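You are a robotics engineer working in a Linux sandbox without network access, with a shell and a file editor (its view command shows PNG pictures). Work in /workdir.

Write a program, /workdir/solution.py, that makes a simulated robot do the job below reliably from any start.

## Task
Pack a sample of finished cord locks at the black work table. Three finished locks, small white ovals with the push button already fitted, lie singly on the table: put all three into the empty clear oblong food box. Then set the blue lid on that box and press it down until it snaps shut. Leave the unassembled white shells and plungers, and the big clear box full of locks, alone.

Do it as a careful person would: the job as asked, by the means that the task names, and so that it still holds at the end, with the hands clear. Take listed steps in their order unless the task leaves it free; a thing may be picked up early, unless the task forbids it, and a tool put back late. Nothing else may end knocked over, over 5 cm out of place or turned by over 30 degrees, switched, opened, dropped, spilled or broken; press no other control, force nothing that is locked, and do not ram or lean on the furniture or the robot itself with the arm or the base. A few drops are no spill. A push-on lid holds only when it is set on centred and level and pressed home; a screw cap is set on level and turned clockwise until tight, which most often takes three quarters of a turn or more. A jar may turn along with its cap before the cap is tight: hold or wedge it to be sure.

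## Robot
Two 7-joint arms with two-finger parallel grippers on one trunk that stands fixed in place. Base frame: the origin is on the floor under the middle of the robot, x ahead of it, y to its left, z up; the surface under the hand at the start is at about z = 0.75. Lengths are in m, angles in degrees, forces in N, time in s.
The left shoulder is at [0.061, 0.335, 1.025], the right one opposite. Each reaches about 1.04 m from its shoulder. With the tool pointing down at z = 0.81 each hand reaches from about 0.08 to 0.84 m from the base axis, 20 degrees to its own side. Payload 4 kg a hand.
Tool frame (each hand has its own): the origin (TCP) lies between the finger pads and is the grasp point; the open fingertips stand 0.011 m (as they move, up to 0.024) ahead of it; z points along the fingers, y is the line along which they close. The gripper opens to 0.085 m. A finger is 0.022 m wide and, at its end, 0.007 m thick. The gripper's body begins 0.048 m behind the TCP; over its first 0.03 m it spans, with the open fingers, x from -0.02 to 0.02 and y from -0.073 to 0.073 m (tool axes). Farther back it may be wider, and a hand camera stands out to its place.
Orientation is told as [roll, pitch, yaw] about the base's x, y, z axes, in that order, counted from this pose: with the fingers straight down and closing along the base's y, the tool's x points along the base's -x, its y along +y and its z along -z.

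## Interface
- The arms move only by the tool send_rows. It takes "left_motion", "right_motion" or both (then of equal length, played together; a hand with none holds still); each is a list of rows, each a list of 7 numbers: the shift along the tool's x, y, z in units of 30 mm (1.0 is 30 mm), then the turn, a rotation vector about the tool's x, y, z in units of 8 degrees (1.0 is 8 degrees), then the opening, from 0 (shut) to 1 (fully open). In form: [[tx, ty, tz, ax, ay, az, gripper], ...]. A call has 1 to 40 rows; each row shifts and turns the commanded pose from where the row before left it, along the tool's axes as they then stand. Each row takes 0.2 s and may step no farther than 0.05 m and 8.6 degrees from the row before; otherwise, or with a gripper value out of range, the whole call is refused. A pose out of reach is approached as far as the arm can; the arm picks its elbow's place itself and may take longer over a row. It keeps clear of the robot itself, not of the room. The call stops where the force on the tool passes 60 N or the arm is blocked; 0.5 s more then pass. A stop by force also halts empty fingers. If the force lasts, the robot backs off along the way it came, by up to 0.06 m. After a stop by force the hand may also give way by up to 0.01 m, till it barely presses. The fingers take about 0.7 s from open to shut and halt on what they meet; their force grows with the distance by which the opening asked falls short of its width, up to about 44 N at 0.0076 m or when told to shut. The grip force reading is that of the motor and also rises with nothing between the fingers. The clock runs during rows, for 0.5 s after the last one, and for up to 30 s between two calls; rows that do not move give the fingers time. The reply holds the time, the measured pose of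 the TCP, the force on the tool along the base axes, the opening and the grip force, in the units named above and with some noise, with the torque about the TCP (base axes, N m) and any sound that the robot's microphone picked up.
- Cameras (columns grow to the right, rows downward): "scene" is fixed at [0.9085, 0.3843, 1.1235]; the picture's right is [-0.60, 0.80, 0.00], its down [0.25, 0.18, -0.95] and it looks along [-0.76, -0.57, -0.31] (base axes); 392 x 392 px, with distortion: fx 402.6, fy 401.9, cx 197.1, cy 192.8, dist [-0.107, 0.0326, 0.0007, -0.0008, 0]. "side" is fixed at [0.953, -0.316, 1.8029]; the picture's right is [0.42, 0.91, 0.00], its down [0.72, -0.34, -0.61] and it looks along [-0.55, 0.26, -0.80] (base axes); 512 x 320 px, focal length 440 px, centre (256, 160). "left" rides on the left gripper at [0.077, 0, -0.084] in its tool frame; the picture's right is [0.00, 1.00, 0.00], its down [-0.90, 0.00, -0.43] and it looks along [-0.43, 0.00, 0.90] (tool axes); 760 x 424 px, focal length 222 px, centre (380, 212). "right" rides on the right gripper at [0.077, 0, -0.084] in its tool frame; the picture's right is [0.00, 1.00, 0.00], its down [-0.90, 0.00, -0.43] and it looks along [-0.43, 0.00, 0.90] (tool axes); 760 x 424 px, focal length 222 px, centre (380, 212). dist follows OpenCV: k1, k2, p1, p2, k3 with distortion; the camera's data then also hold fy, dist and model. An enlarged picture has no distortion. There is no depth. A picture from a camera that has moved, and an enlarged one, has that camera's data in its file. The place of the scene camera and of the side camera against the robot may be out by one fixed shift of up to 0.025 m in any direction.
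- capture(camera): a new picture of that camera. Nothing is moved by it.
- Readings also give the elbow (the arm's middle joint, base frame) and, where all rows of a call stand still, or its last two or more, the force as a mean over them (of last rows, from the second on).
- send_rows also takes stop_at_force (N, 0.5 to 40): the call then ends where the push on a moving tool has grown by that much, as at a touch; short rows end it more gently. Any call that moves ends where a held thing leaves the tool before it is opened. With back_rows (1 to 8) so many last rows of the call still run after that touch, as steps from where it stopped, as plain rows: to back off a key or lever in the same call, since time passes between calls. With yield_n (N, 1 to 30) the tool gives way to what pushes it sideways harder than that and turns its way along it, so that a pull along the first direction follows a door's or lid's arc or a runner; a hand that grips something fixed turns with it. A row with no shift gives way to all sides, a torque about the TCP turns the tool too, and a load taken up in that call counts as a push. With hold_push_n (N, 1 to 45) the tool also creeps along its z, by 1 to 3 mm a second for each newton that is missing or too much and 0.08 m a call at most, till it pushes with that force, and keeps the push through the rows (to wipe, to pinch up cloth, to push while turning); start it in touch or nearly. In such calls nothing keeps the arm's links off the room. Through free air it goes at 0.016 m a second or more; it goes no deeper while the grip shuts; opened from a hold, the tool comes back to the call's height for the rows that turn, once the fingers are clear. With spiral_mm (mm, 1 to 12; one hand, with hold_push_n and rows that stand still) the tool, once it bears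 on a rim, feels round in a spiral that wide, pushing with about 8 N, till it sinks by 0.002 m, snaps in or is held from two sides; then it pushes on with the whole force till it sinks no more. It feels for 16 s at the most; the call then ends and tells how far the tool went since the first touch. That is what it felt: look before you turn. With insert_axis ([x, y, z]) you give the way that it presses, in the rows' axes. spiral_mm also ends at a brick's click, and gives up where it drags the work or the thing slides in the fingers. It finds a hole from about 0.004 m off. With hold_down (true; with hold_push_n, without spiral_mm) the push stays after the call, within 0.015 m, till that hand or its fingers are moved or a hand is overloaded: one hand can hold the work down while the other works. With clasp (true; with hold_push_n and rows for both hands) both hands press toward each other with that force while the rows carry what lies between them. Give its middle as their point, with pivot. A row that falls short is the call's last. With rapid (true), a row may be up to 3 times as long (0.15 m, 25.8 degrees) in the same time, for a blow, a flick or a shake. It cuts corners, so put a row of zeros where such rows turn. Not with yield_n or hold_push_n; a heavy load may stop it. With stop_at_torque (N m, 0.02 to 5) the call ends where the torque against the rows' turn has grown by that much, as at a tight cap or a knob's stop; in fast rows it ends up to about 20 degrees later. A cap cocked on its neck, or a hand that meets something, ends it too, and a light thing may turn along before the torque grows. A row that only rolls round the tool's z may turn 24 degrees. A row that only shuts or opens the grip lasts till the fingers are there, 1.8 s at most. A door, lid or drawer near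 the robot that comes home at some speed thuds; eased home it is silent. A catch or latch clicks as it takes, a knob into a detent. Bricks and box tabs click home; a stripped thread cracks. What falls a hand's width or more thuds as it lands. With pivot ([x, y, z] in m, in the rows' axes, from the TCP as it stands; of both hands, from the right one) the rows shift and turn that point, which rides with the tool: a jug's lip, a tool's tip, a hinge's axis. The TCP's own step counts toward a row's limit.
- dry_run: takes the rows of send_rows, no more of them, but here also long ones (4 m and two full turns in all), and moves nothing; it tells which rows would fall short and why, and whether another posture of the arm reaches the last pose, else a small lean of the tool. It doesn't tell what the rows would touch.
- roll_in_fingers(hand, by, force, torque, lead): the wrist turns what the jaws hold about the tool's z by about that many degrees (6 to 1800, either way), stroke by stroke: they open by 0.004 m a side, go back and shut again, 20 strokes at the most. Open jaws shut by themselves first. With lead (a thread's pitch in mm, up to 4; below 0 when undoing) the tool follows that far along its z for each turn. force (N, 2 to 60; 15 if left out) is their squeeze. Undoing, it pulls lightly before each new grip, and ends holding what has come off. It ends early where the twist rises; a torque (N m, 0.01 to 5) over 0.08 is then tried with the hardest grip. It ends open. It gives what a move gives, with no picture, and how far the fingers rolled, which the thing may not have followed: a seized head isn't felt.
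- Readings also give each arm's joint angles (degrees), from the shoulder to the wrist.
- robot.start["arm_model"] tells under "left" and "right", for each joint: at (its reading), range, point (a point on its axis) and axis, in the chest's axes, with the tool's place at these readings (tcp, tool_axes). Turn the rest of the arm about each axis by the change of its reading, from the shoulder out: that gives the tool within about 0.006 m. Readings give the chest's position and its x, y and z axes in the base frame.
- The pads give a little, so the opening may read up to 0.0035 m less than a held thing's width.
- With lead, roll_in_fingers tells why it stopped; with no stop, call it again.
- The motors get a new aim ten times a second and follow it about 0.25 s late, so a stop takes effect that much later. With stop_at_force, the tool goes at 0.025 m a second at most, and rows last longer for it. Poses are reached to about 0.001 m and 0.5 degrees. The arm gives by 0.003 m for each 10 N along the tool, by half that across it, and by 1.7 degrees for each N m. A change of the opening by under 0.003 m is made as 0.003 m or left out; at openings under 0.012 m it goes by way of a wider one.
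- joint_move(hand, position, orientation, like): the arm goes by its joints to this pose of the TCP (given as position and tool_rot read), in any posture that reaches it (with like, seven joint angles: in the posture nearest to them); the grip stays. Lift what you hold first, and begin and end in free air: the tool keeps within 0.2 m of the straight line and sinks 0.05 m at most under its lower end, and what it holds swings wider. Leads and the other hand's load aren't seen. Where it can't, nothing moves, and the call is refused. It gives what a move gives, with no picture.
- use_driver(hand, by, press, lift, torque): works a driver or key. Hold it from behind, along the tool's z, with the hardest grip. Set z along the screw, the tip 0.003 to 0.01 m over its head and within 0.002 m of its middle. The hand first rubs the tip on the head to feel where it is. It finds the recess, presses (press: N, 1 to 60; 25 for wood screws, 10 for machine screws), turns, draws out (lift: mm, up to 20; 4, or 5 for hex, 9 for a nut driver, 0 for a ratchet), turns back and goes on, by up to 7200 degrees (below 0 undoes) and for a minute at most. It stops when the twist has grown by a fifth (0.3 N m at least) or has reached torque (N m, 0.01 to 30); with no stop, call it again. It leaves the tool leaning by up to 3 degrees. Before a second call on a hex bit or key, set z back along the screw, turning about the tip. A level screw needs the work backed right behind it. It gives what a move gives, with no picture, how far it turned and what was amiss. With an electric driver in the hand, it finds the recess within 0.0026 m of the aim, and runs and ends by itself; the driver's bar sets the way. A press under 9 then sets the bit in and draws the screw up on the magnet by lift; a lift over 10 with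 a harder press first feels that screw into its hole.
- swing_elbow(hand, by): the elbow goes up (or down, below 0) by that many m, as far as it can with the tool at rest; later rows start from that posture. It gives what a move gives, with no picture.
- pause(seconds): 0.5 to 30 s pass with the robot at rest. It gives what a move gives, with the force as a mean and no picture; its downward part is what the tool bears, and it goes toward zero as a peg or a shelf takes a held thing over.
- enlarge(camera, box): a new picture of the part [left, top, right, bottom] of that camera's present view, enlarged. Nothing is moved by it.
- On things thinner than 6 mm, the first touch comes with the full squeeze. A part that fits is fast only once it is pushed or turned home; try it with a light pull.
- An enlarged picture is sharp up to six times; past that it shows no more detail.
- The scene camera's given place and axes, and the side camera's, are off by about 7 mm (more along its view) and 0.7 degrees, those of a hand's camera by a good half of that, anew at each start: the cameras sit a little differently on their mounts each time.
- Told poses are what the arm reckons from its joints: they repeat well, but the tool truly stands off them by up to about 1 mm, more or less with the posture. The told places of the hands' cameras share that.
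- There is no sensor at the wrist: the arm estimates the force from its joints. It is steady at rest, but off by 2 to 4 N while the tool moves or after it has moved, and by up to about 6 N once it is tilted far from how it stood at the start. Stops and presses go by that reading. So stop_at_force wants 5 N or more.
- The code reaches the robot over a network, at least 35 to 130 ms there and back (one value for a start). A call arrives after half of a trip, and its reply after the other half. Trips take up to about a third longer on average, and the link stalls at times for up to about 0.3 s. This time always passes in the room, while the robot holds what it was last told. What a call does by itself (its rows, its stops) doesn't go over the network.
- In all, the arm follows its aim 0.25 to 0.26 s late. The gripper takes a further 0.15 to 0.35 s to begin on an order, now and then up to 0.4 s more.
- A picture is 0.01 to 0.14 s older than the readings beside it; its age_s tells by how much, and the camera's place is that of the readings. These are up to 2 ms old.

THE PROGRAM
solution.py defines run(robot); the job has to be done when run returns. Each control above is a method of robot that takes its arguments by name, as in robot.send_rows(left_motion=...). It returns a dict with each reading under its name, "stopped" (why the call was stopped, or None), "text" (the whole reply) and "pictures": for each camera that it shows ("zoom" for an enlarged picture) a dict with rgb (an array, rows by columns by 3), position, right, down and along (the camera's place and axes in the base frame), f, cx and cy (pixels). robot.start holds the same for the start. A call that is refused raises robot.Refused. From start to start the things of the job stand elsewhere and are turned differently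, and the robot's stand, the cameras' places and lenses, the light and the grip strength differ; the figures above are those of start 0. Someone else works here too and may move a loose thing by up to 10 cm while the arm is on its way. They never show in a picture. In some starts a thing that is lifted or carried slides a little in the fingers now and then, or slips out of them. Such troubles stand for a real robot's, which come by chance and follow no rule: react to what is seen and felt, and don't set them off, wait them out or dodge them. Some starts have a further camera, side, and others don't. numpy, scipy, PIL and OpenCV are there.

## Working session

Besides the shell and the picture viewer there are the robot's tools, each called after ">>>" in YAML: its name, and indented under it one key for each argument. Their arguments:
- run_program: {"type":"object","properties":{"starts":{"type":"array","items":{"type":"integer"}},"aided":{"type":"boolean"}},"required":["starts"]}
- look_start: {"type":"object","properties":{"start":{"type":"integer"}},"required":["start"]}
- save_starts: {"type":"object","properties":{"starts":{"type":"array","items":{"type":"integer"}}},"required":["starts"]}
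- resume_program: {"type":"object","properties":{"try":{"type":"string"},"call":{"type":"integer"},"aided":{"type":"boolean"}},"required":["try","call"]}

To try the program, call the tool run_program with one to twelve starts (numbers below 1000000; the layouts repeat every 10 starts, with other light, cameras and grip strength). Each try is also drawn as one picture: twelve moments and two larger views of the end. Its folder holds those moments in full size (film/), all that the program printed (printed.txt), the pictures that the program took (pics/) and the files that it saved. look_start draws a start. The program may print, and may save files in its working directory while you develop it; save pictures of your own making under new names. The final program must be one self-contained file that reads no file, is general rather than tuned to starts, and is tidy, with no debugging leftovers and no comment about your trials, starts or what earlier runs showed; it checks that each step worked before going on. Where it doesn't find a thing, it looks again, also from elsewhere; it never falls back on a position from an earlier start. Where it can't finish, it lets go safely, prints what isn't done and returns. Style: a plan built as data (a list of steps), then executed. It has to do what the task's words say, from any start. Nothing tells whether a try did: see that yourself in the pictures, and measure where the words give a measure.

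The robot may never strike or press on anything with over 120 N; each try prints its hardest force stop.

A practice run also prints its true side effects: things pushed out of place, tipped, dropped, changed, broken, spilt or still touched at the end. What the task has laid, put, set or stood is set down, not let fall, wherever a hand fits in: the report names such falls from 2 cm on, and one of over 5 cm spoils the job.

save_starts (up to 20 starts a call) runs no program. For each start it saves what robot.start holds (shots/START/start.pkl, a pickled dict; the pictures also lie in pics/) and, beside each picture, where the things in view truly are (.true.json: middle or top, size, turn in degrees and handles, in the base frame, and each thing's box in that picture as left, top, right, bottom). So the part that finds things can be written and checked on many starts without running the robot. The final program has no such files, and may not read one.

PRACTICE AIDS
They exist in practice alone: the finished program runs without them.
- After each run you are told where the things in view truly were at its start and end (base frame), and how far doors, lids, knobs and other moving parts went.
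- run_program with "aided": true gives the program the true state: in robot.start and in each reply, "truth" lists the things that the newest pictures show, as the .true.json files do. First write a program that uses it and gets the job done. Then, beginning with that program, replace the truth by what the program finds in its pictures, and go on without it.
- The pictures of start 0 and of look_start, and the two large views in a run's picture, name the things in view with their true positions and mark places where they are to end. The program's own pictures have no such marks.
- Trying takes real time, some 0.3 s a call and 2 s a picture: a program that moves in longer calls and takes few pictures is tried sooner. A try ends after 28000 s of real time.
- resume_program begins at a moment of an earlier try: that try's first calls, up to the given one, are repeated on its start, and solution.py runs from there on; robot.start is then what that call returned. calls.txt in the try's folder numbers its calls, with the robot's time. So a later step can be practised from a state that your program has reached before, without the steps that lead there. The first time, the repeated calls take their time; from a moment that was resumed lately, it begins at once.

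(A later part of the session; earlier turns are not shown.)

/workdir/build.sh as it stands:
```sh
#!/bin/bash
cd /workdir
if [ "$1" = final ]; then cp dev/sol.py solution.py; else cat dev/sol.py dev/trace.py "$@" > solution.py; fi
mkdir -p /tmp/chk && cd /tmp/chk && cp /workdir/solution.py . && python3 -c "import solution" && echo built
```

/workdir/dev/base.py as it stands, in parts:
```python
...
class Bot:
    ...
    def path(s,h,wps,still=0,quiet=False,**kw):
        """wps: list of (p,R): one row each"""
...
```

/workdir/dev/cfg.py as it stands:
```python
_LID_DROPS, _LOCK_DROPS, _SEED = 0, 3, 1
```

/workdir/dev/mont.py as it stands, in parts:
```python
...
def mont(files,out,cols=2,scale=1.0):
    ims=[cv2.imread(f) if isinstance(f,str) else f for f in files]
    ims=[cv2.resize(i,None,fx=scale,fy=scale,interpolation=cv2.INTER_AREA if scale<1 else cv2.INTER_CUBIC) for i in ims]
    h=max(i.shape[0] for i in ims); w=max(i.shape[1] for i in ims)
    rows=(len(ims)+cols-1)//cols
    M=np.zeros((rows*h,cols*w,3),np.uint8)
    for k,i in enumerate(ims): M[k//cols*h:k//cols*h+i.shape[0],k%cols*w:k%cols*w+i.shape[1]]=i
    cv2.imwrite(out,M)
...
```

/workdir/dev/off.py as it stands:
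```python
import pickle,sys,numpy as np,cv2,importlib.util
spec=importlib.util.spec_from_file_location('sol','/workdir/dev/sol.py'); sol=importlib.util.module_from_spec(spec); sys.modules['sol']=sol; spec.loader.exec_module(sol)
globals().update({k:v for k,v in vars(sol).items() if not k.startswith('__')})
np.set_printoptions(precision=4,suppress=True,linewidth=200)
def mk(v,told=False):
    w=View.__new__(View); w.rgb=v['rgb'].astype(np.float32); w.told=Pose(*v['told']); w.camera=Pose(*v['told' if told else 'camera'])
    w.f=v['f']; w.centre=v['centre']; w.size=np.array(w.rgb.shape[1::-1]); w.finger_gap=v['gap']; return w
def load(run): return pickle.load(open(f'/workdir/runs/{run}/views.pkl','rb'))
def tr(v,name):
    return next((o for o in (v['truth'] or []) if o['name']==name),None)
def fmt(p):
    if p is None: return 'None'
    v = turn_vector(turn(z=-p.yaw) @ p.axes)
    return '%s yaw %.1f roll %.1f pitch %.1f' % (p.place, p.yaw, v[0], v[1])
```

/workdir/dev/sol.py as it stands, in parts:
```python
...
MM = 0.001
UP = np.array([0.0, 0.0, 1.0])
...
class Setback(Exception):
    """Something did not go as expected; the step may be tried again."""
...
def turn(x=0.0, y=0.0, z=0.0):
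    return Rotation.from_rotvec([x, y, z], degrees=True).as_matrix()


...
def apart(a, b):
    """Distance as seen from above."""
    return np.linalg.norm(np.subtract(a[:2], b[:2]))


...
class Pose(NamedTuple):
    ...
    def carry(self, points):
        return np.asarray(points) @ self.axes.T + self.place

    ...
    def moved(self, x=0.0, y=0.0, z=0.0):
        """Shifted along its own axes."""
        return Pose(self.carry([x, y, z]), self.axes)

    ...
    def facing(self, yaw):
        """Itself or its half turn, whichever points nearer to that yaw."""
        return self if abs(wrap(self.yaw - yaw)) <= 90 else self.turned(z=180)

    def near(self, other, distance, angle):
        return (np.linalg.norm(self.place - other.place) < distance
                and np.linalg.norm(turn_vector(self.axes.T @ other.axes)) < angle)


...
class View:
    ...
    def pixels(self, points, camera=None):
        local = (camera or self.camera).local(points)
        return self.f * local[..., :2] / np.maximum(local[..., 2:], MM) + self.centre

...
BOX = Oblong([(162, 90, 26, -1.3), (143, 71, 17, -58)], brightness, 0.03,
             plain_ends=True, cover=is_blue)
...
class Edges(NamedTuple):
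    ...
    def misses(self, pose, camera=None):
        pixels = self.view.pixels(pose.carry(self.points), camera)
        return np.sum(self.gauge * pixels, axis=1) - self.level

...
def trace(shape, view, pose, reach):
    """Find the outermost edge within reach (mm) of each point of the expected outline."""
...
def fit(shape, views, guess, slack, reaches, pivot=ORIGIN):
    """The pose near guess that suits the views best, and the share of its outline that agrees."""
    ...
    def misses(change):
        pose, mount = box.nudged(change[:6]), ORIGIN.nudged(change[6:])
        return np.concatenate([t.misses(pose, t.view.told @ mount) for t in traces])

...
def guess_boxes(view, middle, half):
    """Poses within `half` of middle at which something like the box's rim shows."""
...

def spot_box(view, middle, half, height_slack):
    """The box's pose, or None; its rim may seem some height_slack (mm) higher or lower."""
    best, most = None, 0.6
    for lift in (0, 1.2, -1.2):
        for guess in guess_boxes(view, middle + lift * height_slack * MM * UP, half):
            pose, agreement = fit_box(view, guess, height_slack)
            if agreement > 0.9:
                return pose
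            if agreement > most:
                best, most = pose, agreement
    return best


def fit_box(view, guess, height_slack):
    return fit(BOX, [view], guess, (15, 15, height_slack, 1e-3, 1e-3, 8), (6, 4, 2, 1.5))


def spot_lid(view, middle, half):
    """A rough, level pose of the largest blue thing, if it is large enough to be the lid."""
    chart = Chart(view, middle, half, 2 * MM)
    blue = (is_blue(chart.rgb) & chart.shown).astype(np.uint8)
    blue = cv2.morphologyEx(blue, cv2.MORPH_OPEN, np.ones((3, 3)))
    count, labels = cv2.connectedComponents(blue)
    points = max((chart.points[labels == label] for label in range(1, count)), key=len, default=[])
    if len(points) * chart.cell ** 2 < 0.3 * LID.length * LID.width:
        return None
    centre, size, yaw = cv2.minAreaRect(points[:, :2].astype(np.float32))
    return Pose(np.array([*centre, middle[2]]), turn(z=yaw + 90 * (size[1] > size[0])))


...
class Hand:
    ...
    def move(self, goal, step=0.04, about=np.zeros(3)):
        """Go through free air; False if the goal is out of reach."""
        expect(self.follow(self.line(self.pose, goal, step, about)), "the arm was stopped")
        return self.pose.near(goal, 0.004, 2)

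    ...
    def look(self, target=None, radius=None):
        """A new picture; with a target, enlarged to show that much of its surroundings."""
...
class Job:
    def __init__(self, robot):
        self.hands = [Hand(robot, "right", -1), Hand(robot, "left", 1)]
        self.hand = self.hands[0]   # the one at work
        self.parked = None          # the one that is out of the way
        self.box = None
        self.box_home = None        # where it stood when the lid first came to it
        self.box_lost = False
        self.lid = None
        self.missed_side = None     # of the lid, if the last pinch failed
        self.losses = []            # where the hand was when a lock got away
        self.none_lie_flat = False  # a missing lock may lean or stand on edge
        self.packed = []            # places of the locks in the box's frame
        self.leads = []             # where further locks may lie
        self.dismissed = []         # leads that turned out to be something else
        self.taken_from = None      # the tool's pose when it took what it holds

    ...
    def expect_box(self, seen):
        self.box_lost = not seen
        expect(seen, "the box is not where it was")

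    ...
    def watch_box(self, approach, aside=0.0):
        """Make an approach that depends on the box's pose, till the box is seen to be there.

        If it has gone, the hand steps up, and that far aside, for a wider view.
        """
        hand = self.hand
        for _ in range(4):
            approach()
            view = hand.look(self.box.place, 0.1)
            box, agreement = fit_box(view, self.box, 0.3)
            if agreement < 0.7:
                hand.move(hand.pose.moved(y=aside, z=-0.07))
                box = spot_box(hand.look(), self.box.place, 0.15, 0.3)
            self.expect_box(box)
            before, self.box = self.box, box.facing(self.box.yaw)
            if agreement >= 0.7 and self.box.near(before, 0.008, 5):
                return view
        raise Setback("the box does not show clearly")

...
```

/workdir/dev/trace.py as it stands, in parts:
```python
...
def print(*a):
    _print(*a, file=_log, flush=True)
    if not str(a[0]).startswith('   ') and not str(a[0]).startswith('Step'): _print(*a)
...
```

```bash
cd /workdir && sed -n '/t188.6/,/t262/p' runs/039_start92/trace.txt | cut -c1-260; cat dev/mont.py | head -30
```

```text
    t188.6 l n40 [0.4492, 0.0014, 0.8478] [0.3, -3.4, 87.5] F [-1.4, 0.1, 0.8] w 0.0 {'stop_at_force': 6.0} stopped in row 30 (left hand): the held thing left the tool; the comma 
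  Setback: it slipped out of the fingers.
    t190.2 l n3 [0.4492, 0.0014, 0.8478] [0.3, -3.4, 87.5] F [-1.3, 0.2, 0.7] w 0.012   
   grip 0.012 -> 0.012 0.0 [-1.3, 0.2, 0.7]
    t191.3 l n3 [0.4494, 0.0015, 0.8704] [0.3, -3.3, 87.5] F [-0.6, -0.2, 0.1] w 0.012   
    t192.9 l n5 [0.4342, 0.0568, 0.9557] [0.3, 0.0, 87.4] F [-0.8, -0.6, -0.2] w 0.0848   
    t194.9 l n6 [0.5556, 0.0519, 0.9554] [-0.3, -0.3, 87.4] F [-0.6, -0.1, 0.9] w 0.0848   
     fit lid 2 1.00
   lid [0.4863 0.0001 0.8059] yaw -92.8 roll 2.8 pitch 3.0 [('lidded b', [0.487, 0.0, 0.78], -93.0, 0), ('lid', [0.486, -0.001, 0.814], 87.0, 4)]
    t196.8 l n6 [0.429, 0.0544, 0.9512] [0.0, 0.2, 87.4] F [-0.8, -0.2, 0.0] w 0.0848   
    t198.6 l n6 [0.5493, 0.0494, 0.9506] [0.0, 0.1, 87.4] F [-0.4, -0.4, 0.0] w 0.0848   
     fit lid 2 1.00
   lid [0.4864 0.0001 0.806 ] yaw -92.8 roll 2.7 pitch 3.0 [('lidded b', [0.487, 0.0, 0.78], -93.0, 0), ('lid', [0.486, -0.001, 0.814], 87.0, 4)]
    t200.6 l n6 [0.4403, -0.001, 0.8824] [-2.5, -3.0, 87.3] F [0.1, 1.0, -1.0] w 0.026   
    t203.5 l n12 [0.4412, -0.0003, 0.854] [-2.9, -2.8, 86.8] F [-0.6, 1.2, -0.3] w 0.026 {'stop_at_force': 6.0}  
   felt 0.1 mm short t 203.5 [ 0.4412 -0.0003  0.854 ] [-0.6, 1.2, -0.3]
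     fit lid 1 1.00
   see_lid 1 rel [-0.0005 -0.     -0.0124] yaw 0.6 roll -0.2 pitch 0.2 world [0.4865 0.     0.8059] yaw -92.7 roll 2.7 pitch 3.0 guess [0.4864 0.0001 0.806 ] yaw -92.8 roll 2.7 pitch 3.0 [('lid', [0.486, -0.001, 0.814], 87.0, 4)]
    t206.2 l n10 [0.4425, 0.0001, 0.8403] [-2.8, -3.2, 87.6] F [-0.5, 1.1, 0.7] w 0.026 {'stop_at_force': 6.0}  
   felt 0.7 mm short t 206.2 [0.4425 0.0001 0.8403] [-0.5, 1.1, 0.7]
    t207.9 l n3 [0.4422, 0.0003, 0.8404] [-3.0, -3.1, 87.6] F [0.0, 0.7, 1.6] w 0.012   
   grip 0.000 -> 0.012 36.4 [0.0, 0.7, 1.6]
    t209.5 l n5 [0.4436, 0.002, 0.8765] [0.4, 0.0, 87.4] F [-0.7, 0.4, 1.0] w 0.012   
    t210.9 l n4 [0.4717, 0.0355, 0.8769] [-0.2, 0.0, 87.2] F [-0.9, 1.3, -0.3] w 0.012   
     fit box 1 0.59
    t212.6 l n6 [0.5911, 0.0302, 0.9479] [-0.2, 0.0, 87.3] F [0.3, 0.8, -0.1] w 0.0  stopped in row 6 (left hand): the held thing left the tool; the comman ['heard: thud']
  Setback: it slipped out of the fingers.
    t214.3 l n3 [0.5911, 0.0303, 0.9478] [-0.2, 0.0, 87.3] F [0.2, 0.9, -0.1] w 0.012   
   grip 0.012 -> 0.012 0.0 [0.2, 0.9, -0.1]
    t216.1 l n6 [0.5773, 0.0834, 1.0556] [0.1, -0.2, 87.2] F [1.2, 1.5, 0.6] w 0.0852   
    t218.1 l n5 [0.662, 0.0792, 1.0547] [0.0, 0.1, 87.2] F [-0.7, 1.2, 0.2] w 0.0852   
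     fit lid 2 0.98
   lid [0.6061 0.0242 0.7614] yaw -108.1 roll 10.1 pitch -2.0 [('lidded b', [0.485, 0.0, 0.78], -93.0, 0), ('lid', [0.606, 0.024, 0.77], 72.0, 11)]
    t220.8 l n7 [0.5661, 0.0921, 0.9076] [0.0, -0.1, 72.0] F [-0.1, 0.1, 0.4] w 0.0852   
    t222.5 l n5 [0.68, 0.0556, 0.9064] [-0.1, 0.2, 72.1] F [-0.2, 0.9, -0.4] w 0.0852   
     fit lid 2 0.99
   lid [0.6065 0.0241 0.7619] yaw -108.1 roll 10.5 pitch -2.2 [('lidded b', [0.485, 0.0, 0.78], -93.0, 0), ('lid', [0.606, 0.024, 0.77], 72.0, 11)]
    t224.2 l n4 [0.6337, 0.0182, 0.8708] [-10.4, 2.3, 71.5] F [-0.6, 0.0, 1.4] w 0.026   
    t228.1 l n17 [0.6379, 0.0154, 0.8187] [-10.5, 2.0, 71.9] F [-0.6, -0.6, 1.3] w 0.026 {'stop_at_force': 6.0}  
   felt 0.7 mm short t 228.1 [0.6379 0.0154 0.8187] [-0.6, -0.6, 1.3]
     fit lid 1 1.00
   see_lid -1 rel [-0.0006  0.0007 -0.012 ] yaw -0.2 roll 0.2 pitch -0.0 world [0.6068 0.0242 0.7618] yaw -108.1 roll 10.7 pitch -2.0 guess [0.6065 0.0241 0.7619] yaw -108.1 roll 10.5 pitch -2.2 [('lid', [0.606, 0.024, 0.77], 72.0, 11)]
    t231.0 l n10 [0.6412, 0.0147, 0.8052] [-10.5, 2.0, 71.9] F [-0.4, 0.3, 1.9] w 0.026 {'stop_at_force': 6.0}  
   felt 0.4 mm short t 231.0 [0.6412 0.0147 0.8052] [-0.4, 0.3, 1.9]
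    t232.7 l n3 [0.6416, 0.0149, 0.8059] [-10.8, 2.0, 71.6] F [-0.6, 0.6, 2.8] w 0.012   
   grip 0.000 -> 0.012 35.3 [-0.6, 0.6, 2.8]
    t235.1 l n9 [0.6689, 0.01, 0.8759] [0.0, 0.1, 71.8] F [-1.5, 0.1, 0.0] w 0.012   
    t237.1 l n7 [0.5273, 0.0331, 0.8775] [0.1, -0.3, 87.6] F [0.1, 0.4, -0.7] w 0.012   
     fit box 1 0.49
    t238.9 l n6 [0.4076, 0.0374, 0.9477] [0.1, -0.3, 87.5] F [0.0, 0.5, 0.7] w 0.012   
     fit box 1 0.85
     fit box 1 0.25
     fit box 1 0.33
     fit box 1 0.94
    t241.9 l n7 [0.5143, 0.0341, 0.8772] [0.0, 0.3, 87.5] F [-1.0, 1.7, 0.7] w 0.012   
     fit box 1 1.00
   box [0.4848 0.0008 0.8117] yaw 87.2 roll -0.0 pitch -0.0 [('lidded b', [0.485, 0.0, 0.78], -93.0, 0)]
     fit lid 1 1.00
   see_lid -1 rel [ 0.0007 -0.0007  0.0006] yaw -0.1 roll -0.6 pitch 0.0 world [0.4708 0.0351 0.8398] yaw -92.6 roll -0.6 pitch -0.3 guess [0.4715 0.0358 0.8392] yaw -92.5 roll -0.0 pitch -0.3 [('lid', [0.471, 0.034, 0.848], 88.0, 1)]
    t243.4 l n4 [0.5145, -0.0084, 0.8871] [-8.6, -3.5, 87.5] F [-0.4, -0.2, 0.4] w 0.012   
    t244.6 l n3 [0.5168, -0.0068, 0.8743] [-8.6, -3.5, 87.5] F [-0.7, 0.3, 0.5] w 0.012   
    t253.1 l n40 [0.5336, 0.0062, 0.8441] [-0.7, -0.2, 87.3] F [-1.0, 0.5, -0.4] w 0.012 {'stop_at_force': 6.0}  
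    t254.7 l n3 [0.5337, 0.0064, 0.8439] [-0.9, 0.0, 87.2] F [-0.9, 0.0, 0.0] w 0.026   
   grip 0.026 -> 0.026 0.0 [-0.9, 0.0, 0.0]
    t256.0 l n4 [0.534, 0.0063, 0.8912] [-0.9, 0.0, 87.2] F [-1.0, 0.4, 0.1] w 0.026   
    t257.8 l n6 [0.4346, 0.0635, 0.95] [-0.2, 0.0, 87.3] F [0.0, 0.2, 0.4] w 0.0852   
    t259.6 l n6 [0.5547, 0.058, 0.9499] [0.2, -0.2, 87.2] F [-1.1, 1.3, 0.0] w 0.0852   
     fit lid 2 1.00
   lid [0.4911 0.0083 0.8025] yaw -92.5 roll -0.2 pitch 0.1 [('lidded b', [0.491, 0.007, 0.78], -92.0, 0), ('lid', [0.492, 0.007, 0.811], 88.0, 0)]
Step: see that the box is still in its place.
Step: press the lid shut.
    t261.5 l n6 [0.4911, 0.0078, 0.8616] [0.1, 0.1, 87.8] F [-1.4, 0.1, 0.8] w 0.0   
    t265.4 l n20 [0.4921, 0.0078, 0.8389] [0.1, 0.1, 87.3] F [-1.9, -0.1, 1.9] w 0.0 {'stop_at_force': 6.0} stopped in row 17 (left hand): the force on the tool changed by as muc 
   felt 6.4 mm short t 265.4 [0.4921 0.0078 0.8389] [-1.9, -0.1, 1.9]
    t268.3 l n12 [0.4932, 0.0064, 0.8373] [-0.6, 0.3, 87.3] F [-6.3, 3.7, 30.2] w 0.0 {'hold_push_n': 30}  ['heard: snap']
    t269.9 l n5 [0.4922, 0.0076, 0.8836] [-0.2, 0.1, 87.3] F [-0.7, 1.4, -1.0] w 0.0   
    t271.4 l n5 [0.4344, 0.0635, 0.9478] [-0.1, -0.1, 87.8] F [-0.1, -0.1, 0.5] w 0.0852   
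    t273.1 l n5 [0.5537, 0.0567, 0.9468] [0.4, 0.2, 87.1] F [-1.4, 0.0, -0.9] w 0.0852   
     fit lid 2 1.00
   lid [0.4925 0.0066 0.8014] yaw -92.5 roll -0.4 pitch 0.1 [('lidded b', [0.493, 0.006, 0.78], -92.0, 0), ('lid', [0.493, 0.006, 0.809], 88.0, 0)]
Done: the locks are in the box and its lid has snapped shut.
    t274.3 r n3 [0.3295, -0.42, 1.0507] [0.0, 0.3, -44.7] F [1.9, 1.5, 0.3] w 0.0324   
    t277.9 l n13 [0.3293, 0.4198, 1.0515] [-0.1, 0.0, 45.1] F [-0.7, 0.4, 0.4] w 0.0852   
import sys, cv2, numpy as np
def mont(files,out,cols=2,scale=1.0):
    ims=[cv2.imread(f) if isinstance(f,str) else f for f in files]
    ims=[cv2.resize(i,None,fx=scale,fy=scale,interpolation=cv2.INTER_AREA if scale<1 else cv2.INTER_CUBIC) for i in ims]
    h=max(i.shape[0] for i in ims); w=max(i.shape[1] for i in ims)
    rows=(len(ims)+cols-1)//cols
    M=np.zeros((rows*h,cols*w,3),np.uint8)
    for k,i in enumerate(ims): M[k//cols*h:k//cols*h+i.shape[0],k%cols*w:k%cols*w+i.shape[1]]=i
    cv2.imwrite(out,M)
if __name__=='__main__':
    mont(sys.argv[4:],sys.argv[1],int(sys.argv[2]),float(sys.argv[3]))
```

View /workdir/runs/039_start92/film.png

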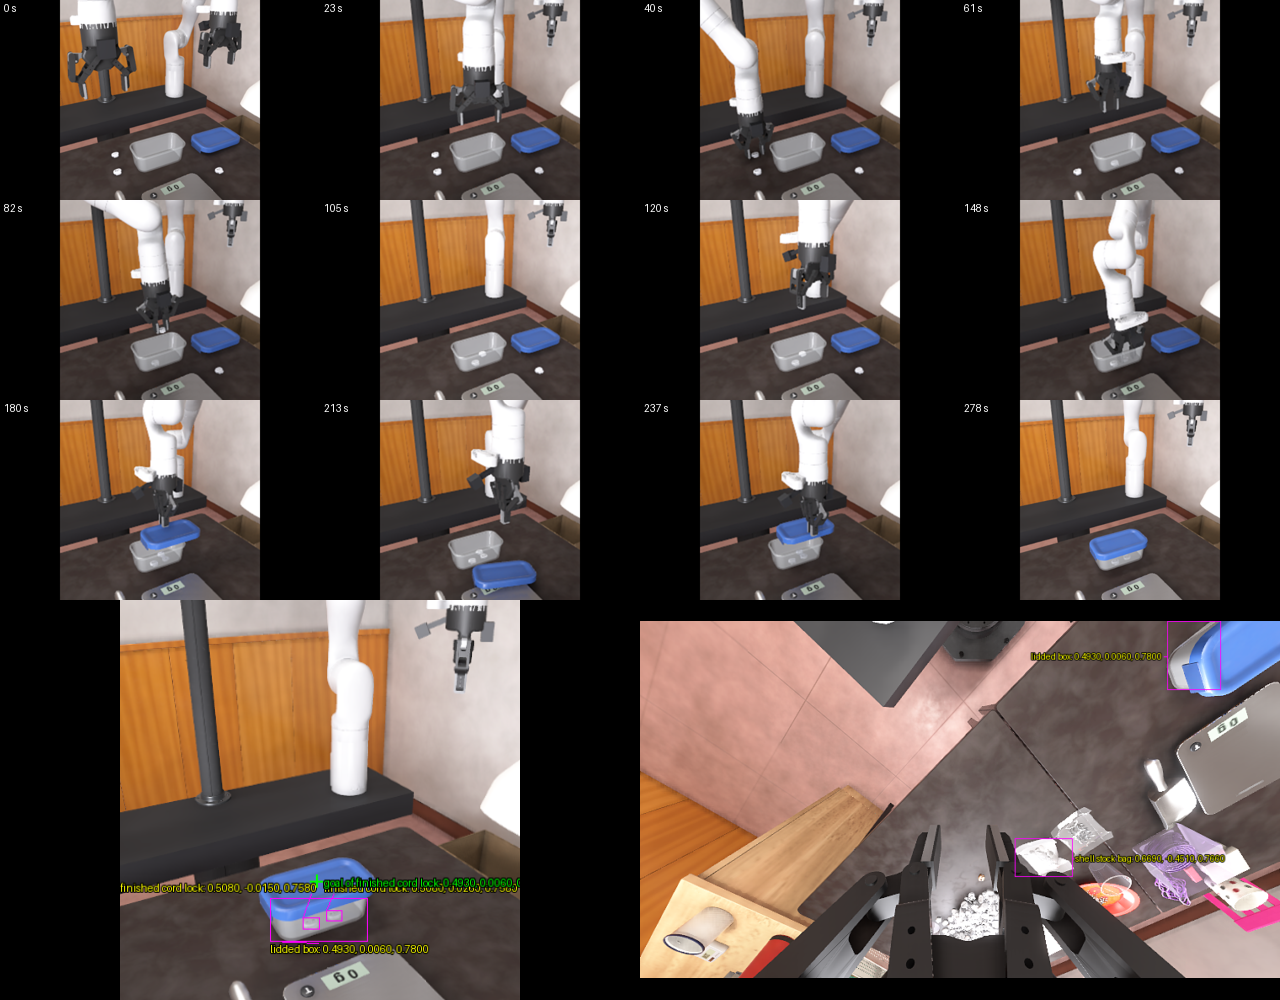

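```bash
cd /workdir && cat > dev/a_refit.py <<'E'
import sys,glob,time; sys.path.insert(0,'/workdir/dev')
from off import *
rng=np.random.default_rng(0)
res=[]
for run in sorted(glob.glob('/workdir/runs/028_*')+glob.glob('/workdir/runs/039_*')):
    run=run.split('/')[-1]
    for v in load(run):
        b,l=tr(v,'lidded box'),tr(v,'lid')
        if not(b and l and l['centre'][2]>0.84 and v['gap']<0.014 and v['f']>230 and apart(b['centre'],l['centre'])<0.07): continue
        w=mk(v); box=Pose(np.array([*b['centre'][:2],0.811]),turn(z=b['yaw']))
        out=[]
        for k in range(4):
            a=rng.uniform(0,360); d=rng.uniform(0.008,0.025)
            g=Pose(box.place+turn(z=a)@[d,0,0],turn(z=b['yaw']+rng.normal()*3))
            p,ag=fit_box(w,g,0.3); e0=apart(p.place,box.place)
            t=time.time(); s=spot_box(w,g.place,0.03,0.3); t=time.time()-t
            out.append('d%2.0f fit %.2f/%2.0f spot %s (%.1fs)'%(d*1e3,ag,e0*1e3,'%.0f'%(1e3*apart(s.place,box.place)) if s else '--',t))
        print(run,' | '.join(out))
E
python3 dev/a_refit.py
```

```text
028_start40 d13 fit 0.16/16 spot 1 (0.2s) | d22 fit 0.67/18 spot 1 (0.2s) | d20 fit 0.13/25 spot 1 (0.2s) | d22 fit 0.27/22 spot 1 (0.2s)
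028_start41 d 9 fit 0.98/ 0 spot 0 (0.2s) | d23 fit 0.29/22 spot 0 (0.2s) | d15 fit 0.67/20 spot 0 (0.2s) | d19 fit 0.27/13 spot 0 (0.2s)
028_start42 d15 fit 0.04/10 spot 0 (0.2s) | d20 fit 0.33/22 spot 0 (0.2s) | d15 fit 0.70/14 spot 0 (0.2s) | d17 fit 0.67/16 spot 0 (0.2s)
028_start43 d23 fit 0.23/12 spot 1 (0.2s) | d18 fit 0.23/25 spot 1 (0.2s) | d14 fit 1.00/ 1 spot 1 (0.2s) | d12 fit 0.62/11 spot 1 (0.2s)
028_start44 d22 fit 0.21/18 spot 1 (0.2s) | d23 fit 0.31/20 spot 1 (0.2s) | d11 fit 0.20/16 spot 1 (0.2s) | d12 fit 0.34/ 4 spot 1 (0.2s)
028_start45 d11 fit 0.19/15 spot 0 (0.2s) | d13 fit 0.89/ 3 spot 0 (0.2s) | d24 fit 0.29/19 spot 0 (0.2s) | d19 fit 0.27/21 spot 0 (0.2s)
028_start46 d24 fit 0.70/18 spot 0 (0.2s) | d24 fit 0.16/21 spot 0 (0.2s) | d16 fit 0.06/16 spot 0 (0.2s) | d15 fit 0.68/13 spot 0 (0.2s)
028_start47 d24 fit 0.02/23 spot 1 (0.2s) | d24 fit 0.11/19 spot 1 (0.2s) | d23 fit 0.70/18 spot 1 (0.2s) | d11 fit 0.84/ 5 spot 1 (0.2s)
028_start48 d22 fit 0.06/22 spot 1 (0.2s) | d22 fit 0.44/21 spot 1 (0.2s) | d17 fit 0.59/12 spot 1 (0.2s) | d 9 fit 0.58/ 9 spot 1 (0.2s)
028_start49 d 8 fit 0.55/ 4 spot 0 (0.2s) | d21 fit 0.26/20 spot 0 (0.2s) | d 9 fit 0.29/ 5 spot 0 (0.2s) | d14 fit 0.70/18 spot 0 (0.2s)
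039_start62 d18 fit 0.56/12 spot 1 (0.2s) | d23 fit 0.67/19 spot 1 (0.2s) | d13 fit 0.24/16 spot 1 (0.2s) | d22 fit 0.03/27 spot 1 (0.2s)
039_start67 d15 fit 0.27/ 7 spot 1 (0.2s) | d24 fit 0.18/26 spot 1 (0.2s) | d18 fit 0.63/17 spot 1 (0.2s) | d15 fit 0.80/ 4 spot 1 (0.2s)
039_start72 d22 fit 0.18/27 spot 1 (0.2s) | d 8 fit 1.00/ 1 spot 1 (0.2s) | d19 fit 0.33/17 spot 1 (0.2s) | d24 fit 0.18/32 spot 1 (0.2s)
039_start77 d 9 fit 0.53/11 spot 1 (0.2s) | d16 fit 0.06/13 spot 1 (0.2s) | d13 fit 0.56/10 spot 1 (0.2s) | d23 fit 0.04/27 spot 1 (0.2s)
039_start82 d25 fit 0.25/25 spot 2 (0.2s) | d23 fit 0.31/20 spot 2 (0.2s) | d24 fit 0.04/23 spot 2 (0.2s) | d23 fit 0.65/20 spot 2 (0.2s)
039_start92 d19 fit 0.27/22 spot 1 (0.2s) | d15 fit 0.27/23 spot 1 (0.2s) | d18 fit 0.05/17 spot 1 (0.3s) | d17 fit 0.25/12 spot 1 (0.2s)
039_start92 d18 fit 0.59/15 spot 1 (0.2s) | d25 fit 0.62/24 spot 1 (0.2s) | d11 fit 0.88/ 3 spot 1 (0.2s) | d18 fit 0.73/20 spot 1 (0.2s)
039_start92 d 9 fit 0.96/ 1 spot -- (0.8s) | d 9 fit 0.42/ 8 spot -- (0.8s) | d15 fit 0.29/ 6 spot -- (0.8s) | d24 fit 0.29/24 spot -- (0.8s)
039_start92 d10 fit 1.00/ 1 spot 1 (0.2s) | d23 fit 0.06/27 spot 1 (0.2s) | d11 fit 0.44/13 spot 1 (0.3s) | d20 fit 0.38/22 spot 1 (0.2s)
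```

```bash
cd /workdir && cat runs/02[0-9]*/trace.txt runs/03[0-9]*/trace.txt 2>/dev/null | grep -B1 "^   box" | grep "fit box" | awk '{print $4}' | sort -n | uniq -c | tr '\n' ';'; echo; cat runs/02[0-9]*/trace.txt runs/03[0-9]*/trace.txt 2>/dev/null | grep -B1 "^   lid\|^   see_lid" | grep "fit lid" | awk '{print $3, $4}' | sort -n | uniq -c | tr '\n' ';'
```

```text
      1 0.72;      1 0.76;      1 0.77;      2 0.83;      2 0.84;      1 0.86;      2 0.87;      1 0.88;      1 0.89;      1 0.90;      2 0.91;      1 0.93;      2 0.94;      5 0.95;     10 0.96;      6 0.97;     54 0.98;     12 0.99;    319 1.00;
      1 1 0.82;      1 1 0.88;      1 1 0.89;      2 1 0.90;      2 1 0.91;      1 1 0.93;      2 1 0.96;     10 1 0.98;    117 1 1.00;      1 2 0.84;      3 2 0.86;      2 2 0.88;      1 2 0.90;      1 2 0.91;      2 2 0.92;      1 2 0.93;      1 2 0.94;      6 2 0.95;      3 2 0.96;      7 2 0.97;     15 2 0.98;     20 2 0.99;    151 2 1.00;
```

```bash
cd /workdir && grep -A1 "fit box 1 0.[78]" runs/02[0-9]*/trace.txt runs/03[0-9]*/trace.txt | grep -B1 "txt-   box" | cut -c1-200 | grep -v "^--" | paste - - | sed 's/runs\///g; s/trace.txt//g; s/roll.*pitch [-0-9.]*//'; python3 - <<'E'
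p='/workdir/dev/sol.py'; s=open(p).read()
a=s.index('def spot_box('); b=s.index('def spot_lid(')
s=s[:a]+'''def fit_box(view, guesses, height_slack, least):
    """The best fit from these guesses, or None unless more than `least` of its outline agrees."""
    best = None
    for guess in guesses:
        slack = (15, 15, height_slack, 1e-3, 1e-3, 8)
        pose, agreement = fit(BOX, [view], guess, slack, (6, 4, 2, 1.5))
        if agreement > least:
            best, least = pose, agreement
        if agreement > 0.95:
            break
    return best


def spot_box(view, middle, half, height_slack):
    """The box's pose, or None; its rim may seem some height_slack (mm) higher or lower."""
    lifts = (0, 1.2 * height_slack, -1.2 * height_slack)
    guesses = (guess for lift in lifts for guess in guess_boxes(view, middle + lift * MM * UP, half))
    return fit_box(view, guesses, height_slack, 0.6)


def track_box(view, last, least):
    """The box's pose if it is still within a few centimetres of the last one, else None."""
    shifts = sorted(product(np.arange(-2, 3) * 0.01, repeat=2), key=np.linalg.norm)
    return fit_box(view, (last.moved(*shift) for shift in shifts), 0.3, least)


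'''+s[b:]
old=s[s.index("        hand = self.hand\n        for _ in range(4):\n            approach()"):s.index('        raise Setback("the box does not show clearly")')]
new='''        hand = self.hand
        for least in (0.8, 0.7, 0.7, 0.7):
            approach()
            view = hand.look(self.box.place, 0.1)
            box = tracked = track_box(view, self.box, least)
            if not tracked:
                hand.move(hand.pose.moved(y=aside, z=-0.07))
                box = spot_box(hand.look(), self.box.place, 0.15, 0.3)
            self.expect_box(box)
            before, self.box = self.box, box.facing(self.box.yaw)
            if tracked and self.box.near(before, 0.008, 5):
                return view
'''
s=s.replace(old,new)
open(p,'w').write(s)
E
cat > dev/a_refit.py <<'E'
import sys,glob,time; sys.path.insert(0,'/workdir/dev')
from off import *
from multiprocessing import Pool
def one(run):
    rng=np.random.default_rng(abs(hash(run))%1000); res=[]
    for v in load(run):
        b,l=tr(v,'lidded box'),tr(v,'lid')
        w=mk(v)
        if not b or v['f']<230 or np.allclose(v['told'][0],v['camera'][0]) or apart(b['centre'],w.camera.place)>0.13: continue
        held=l and l['centre'][2]>0.84 and v['gap']<0.014 and apart(b['centre'],l['centre'])<0.07
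        lock=0.02<v['gap']<0.026 and v['tool'][0][2]<0.88 and apart(b['centre'],v['tool'][0])<0.04
        if not(held or lock): continue
        box=Pose(np.array([*b['centre'][:2],0.811]),turn(z=b['yaw']))
        for lo,hi in ((0,0.005),(0.008,0.025),(0.008,0.025),(0.035,0.09),(0.035,0.09)):
            a=rng.uniform(0,360); d=rng.uniform(lo,hi)
            g=Pose(box.place+turn(z=a)@[d,0,0],turn(z=b['yaw']+rng.normal()*3))
            t=time.time(); s=track_box(w,g,0.8); t=time.time()-t
            res.append(('lid' if held else 'lock',lo,None if s is None else apart(s.place,box.place),t))
    return res
runs=[r.split('/')[-1] for r in sorted(glob.glob('/workdir/runs/028_*')+glob.glob('/workdir/runs/039_*'))]
with Pool(4) as p: R=sum(p.map(one,runs),[])
for k in ('lid','lock'):
    for lo in (0,0.008,0.035):
        r=[x for x in R if x[0]==k and x[1]==lo]
        print(k,lo,len(r),'none',sum(x[2] is None for x in r),'good',sum(x[2] is not None and x[2]<0.0025 for x in r),'bad',[round(x[2]*1e3) for x in r if x[2] is not None and x[2]>=0.0025],'t max %.1f'%max(x[3] for x in r))
E
time python3 dev/a_refit.py
```

```text
023_start9/:     fit box 1 0.83	023_start9/-   box [0.3336 0.01   0.8105] yaw 25.4  [('lidded b', [0.334, 0.009, 0.78], 25.0, 0)]
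023_start9/:     fit box 1 0.87	023_start9/-   box [0.335  0.0111 0.8103] yaw 25.5  [('lidded b', [0.335, 0.009, 0.78], 25.0, 0)]
025_start23/:     fit box 1 0.83	025_start23/-   box [ 0.5422 -0.0492  0.8111] yaw 84.3  [('lidded b', [0.541, -0.051, 0.78], -95.0, 0)]
025_start27/:     fit box 1 0.89	025_start27/-   box [ 0.3945 -0.049   0.8114] yaw 9.2  [('lidded b', [0.394, -0.05, 0.78], -171.0, 0)]
027_start32/:     fit box 1 0.76	027_start32/-   box [ 0.4987 -0.0009  0.8121] yaw 87.6  [('lidded b', [0.498, -0.001, 0.78], -92.0, 0)]
027_start32/:     fit box 1 0.87	027_start32/-   box [0.4989 0.0029 0.8115] yaw 87.6  [('lidded b', [0.498, 0.002, 0.78], -92.0, 0)]
027_start36/:     fit box 1 0.77	027_start36/-   box [ 0.4439 -0.0371  0.8119] yaw 133.8  [('lidded b', [0.444, -0.038, 0.78], -46.0, 0)]
028_start49/:     fit box 1 0.72	028_start49/-   box [0.3349 0.0116 0.8105] yaw 25.4  [('lidded b', [0.334, 0.009, 0.78], 25.0, 0)]
031_start34/:     fit box 1 0.88	031_start34/-   box [ 0.4718 -0.1076  0.8106] yaw 166.2  [('lidded b', [0.473, -0.108, 0.78], 166.0, 0)]
031_start34/:     fit box 1 0.86	031_start34/-   box [ 0.4717 -0.1081  0.8107] yaw 166.1  [('lidded b', [0.473, -0.108, 0.78], 166.0, 0)]
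031_start34/:     fit box 1 0.84	031_start34/-   box [ 0.4768 -0.1091  0.8109] yaw 167.0  [('lidded b', [0.478, -0.109, 0.78], 167.0, 0)]
031_start34/:     fit box 1 0.84	031_start34/-   box [ 0.4733 -0.1086  0.8109] yaw 166.8  [('lidded b', [0.474, -0.109, 0.78], 167.0, 0)]
lid 0 19 none 0 good 19 bad [] t max 0.1
lid 0.008 38 none 0 good 38 bad [] t max 2.1
lid 0.035 38 none 38 good 0 bad [] t max 2.8
lock 0 47 none 5 good 42 bad [] t max 2.7
lock 0.008 94 none 10 good 84 bad [] t max 2.7
lock 0.035 94 none 89 good 5 bad [] t max 2.9
real	1m55.619s
user	3m40.798s
sys	0m0.386s
```

```bash
cd /workdir && cat > dev/a_refit2.py <<'E'
import sys,glob,time; sys.path.insert(0,'/workdir/dev')
from off import *
import mont
ims=[]
for run in [r.split('/')[-1] for r in sorted(glob.glob('/workdir/runs/028_*')+glob.glob('/workdir/runs/039_*'))]:
    for v in load(run):
        b=tr(v,'lidded box'); w=mk(v)
        if not b or v['f']<230 or np.allclose(v['told'][0],v['camera'][0]) or apart(b['centre'],w.camera.place)>0.13: continue
        if not(0.02<v['gap']<0.026 and v['tool'][0][2]<0.88 and apart(b['centre'],v['tool'][0])<0.04): continue
        box=Pose(np.array([*b['centre'][:2],0.811]),turn(z=b['yaw']))
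        p,ag=fit(BOX,[w],box,(15,15,0.3,1e-3,1e-3,8),(6,4,2,1.5))
        if ag<0.9:
            print(run,v['t'],v['hand'],ag,fmt(p),b['centre'])
            im=v['rgb'][...,::-1].copy(); e=trace(BOX,w,p,1.5); px=w.pixels(p.carry(e.points)); m=np.abs(e.misses(p))<0.8
            for q,ok in zip(px,m): cv2.circle(im,tuple(np.rint(q).astype(int).tolist()),2,(0,255,0) if ok else (0,0,255),-1)
            ims.append(im)
mont.mont(ims[:6],'/workdir/dbg/m.png',2,0.8)
E
python3 dev/a_refit2.py
```

```text
028_start41 52.4 right 0.7894736842105263 [ 0.4614 -0.015   0.8109] yaw -81.5 roll 0.0 pitch -0.0 [0.461, -0.016, 0.78]
028_start47 80.3 right 0.8571428571428571 [ 0.3966 -0.0525  0.8108] yaw -169.6 roll -0.0 pitch 0.0 [0.395, -0.053, 0.78]
028_start48 53.3 right 0.7142857142857143 [ 0.5095 -0.0599  0.8109] yaw 166.1 roll -0.0 pitch 0.0 [0.508, -0.061, 0.78]
028_start48 83.3 right 0.7070707070707071 [ 0.5097 -0.06    0.8109] yaw 166.3 roll -0.0 pitch -0.0 [0.508, -0.061, 0.78]
028_start49 42.5 right 0.7857142857142857 [0.3339 0.0104 0.8108] yaw 25.2 roll -0.0 pitch -0.0 [0.334, 0.009, 0.78]
028_start49 71.3 right 0.7058823529411765 [0.3352 0.0119 0.8109] yaw 25.4 roll 0.0 pitch 0.0 [0.334, 0.009, 0.78]
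```

View /workdir/dbg/m.png

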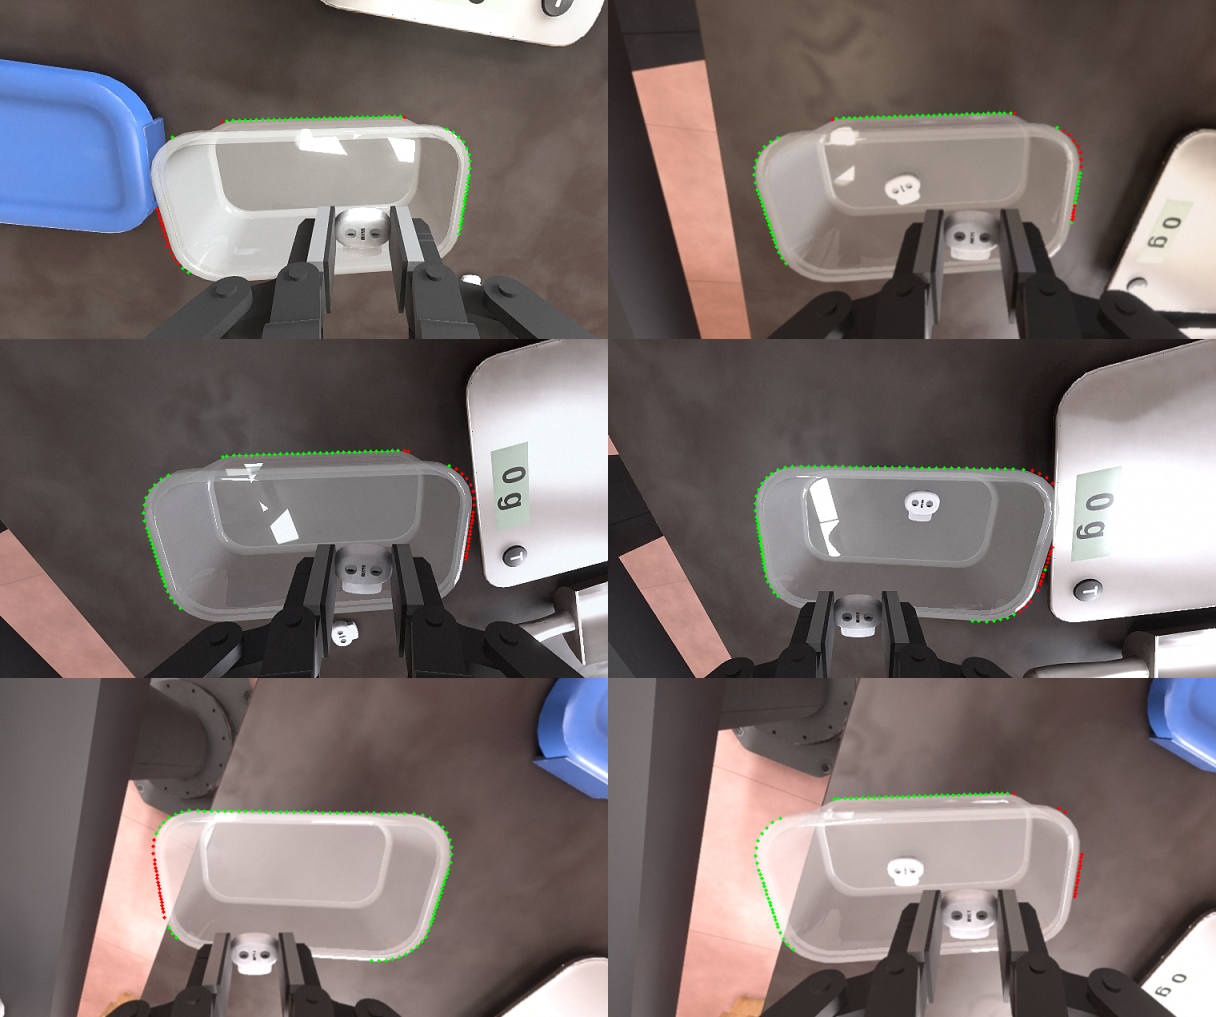

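```bash
cd /workdir && python3 - <<'E'
p='/workdir/dev/sol.py'; s=open(p).read()
s=s.replace("for least in (0.8, 0.7, 0.7, 0.7):","for least in (0.75, 0.7, 0.65, 0.65):")
s=s.replace('''    lifts = (0, 1.2 * height_slack, -1.2 * height_slack)
    guesses = (guess for lift in lifts for guess in guess_boxes(view, middle + lift * MM * UP, half))
''','''    lifts = np.outer((0, 1.2, -1.2), height_slack * MM * UP)
    guesses = (guess for lift in lifts for guess in guess_boxes(view, middle + lift, half))
''')
open(p,'w').write(s)
E
awk 'length>100{print FILENAME":"FNR": "length": "$0}' dev/sol.py
echo "_LID_DROPS, _LOCK_DROPS, _SEED = 2, 2, 5" > dev/cfg.py; ./build.sh dev/cfg.py dev/drop.py
```

```text
built
```

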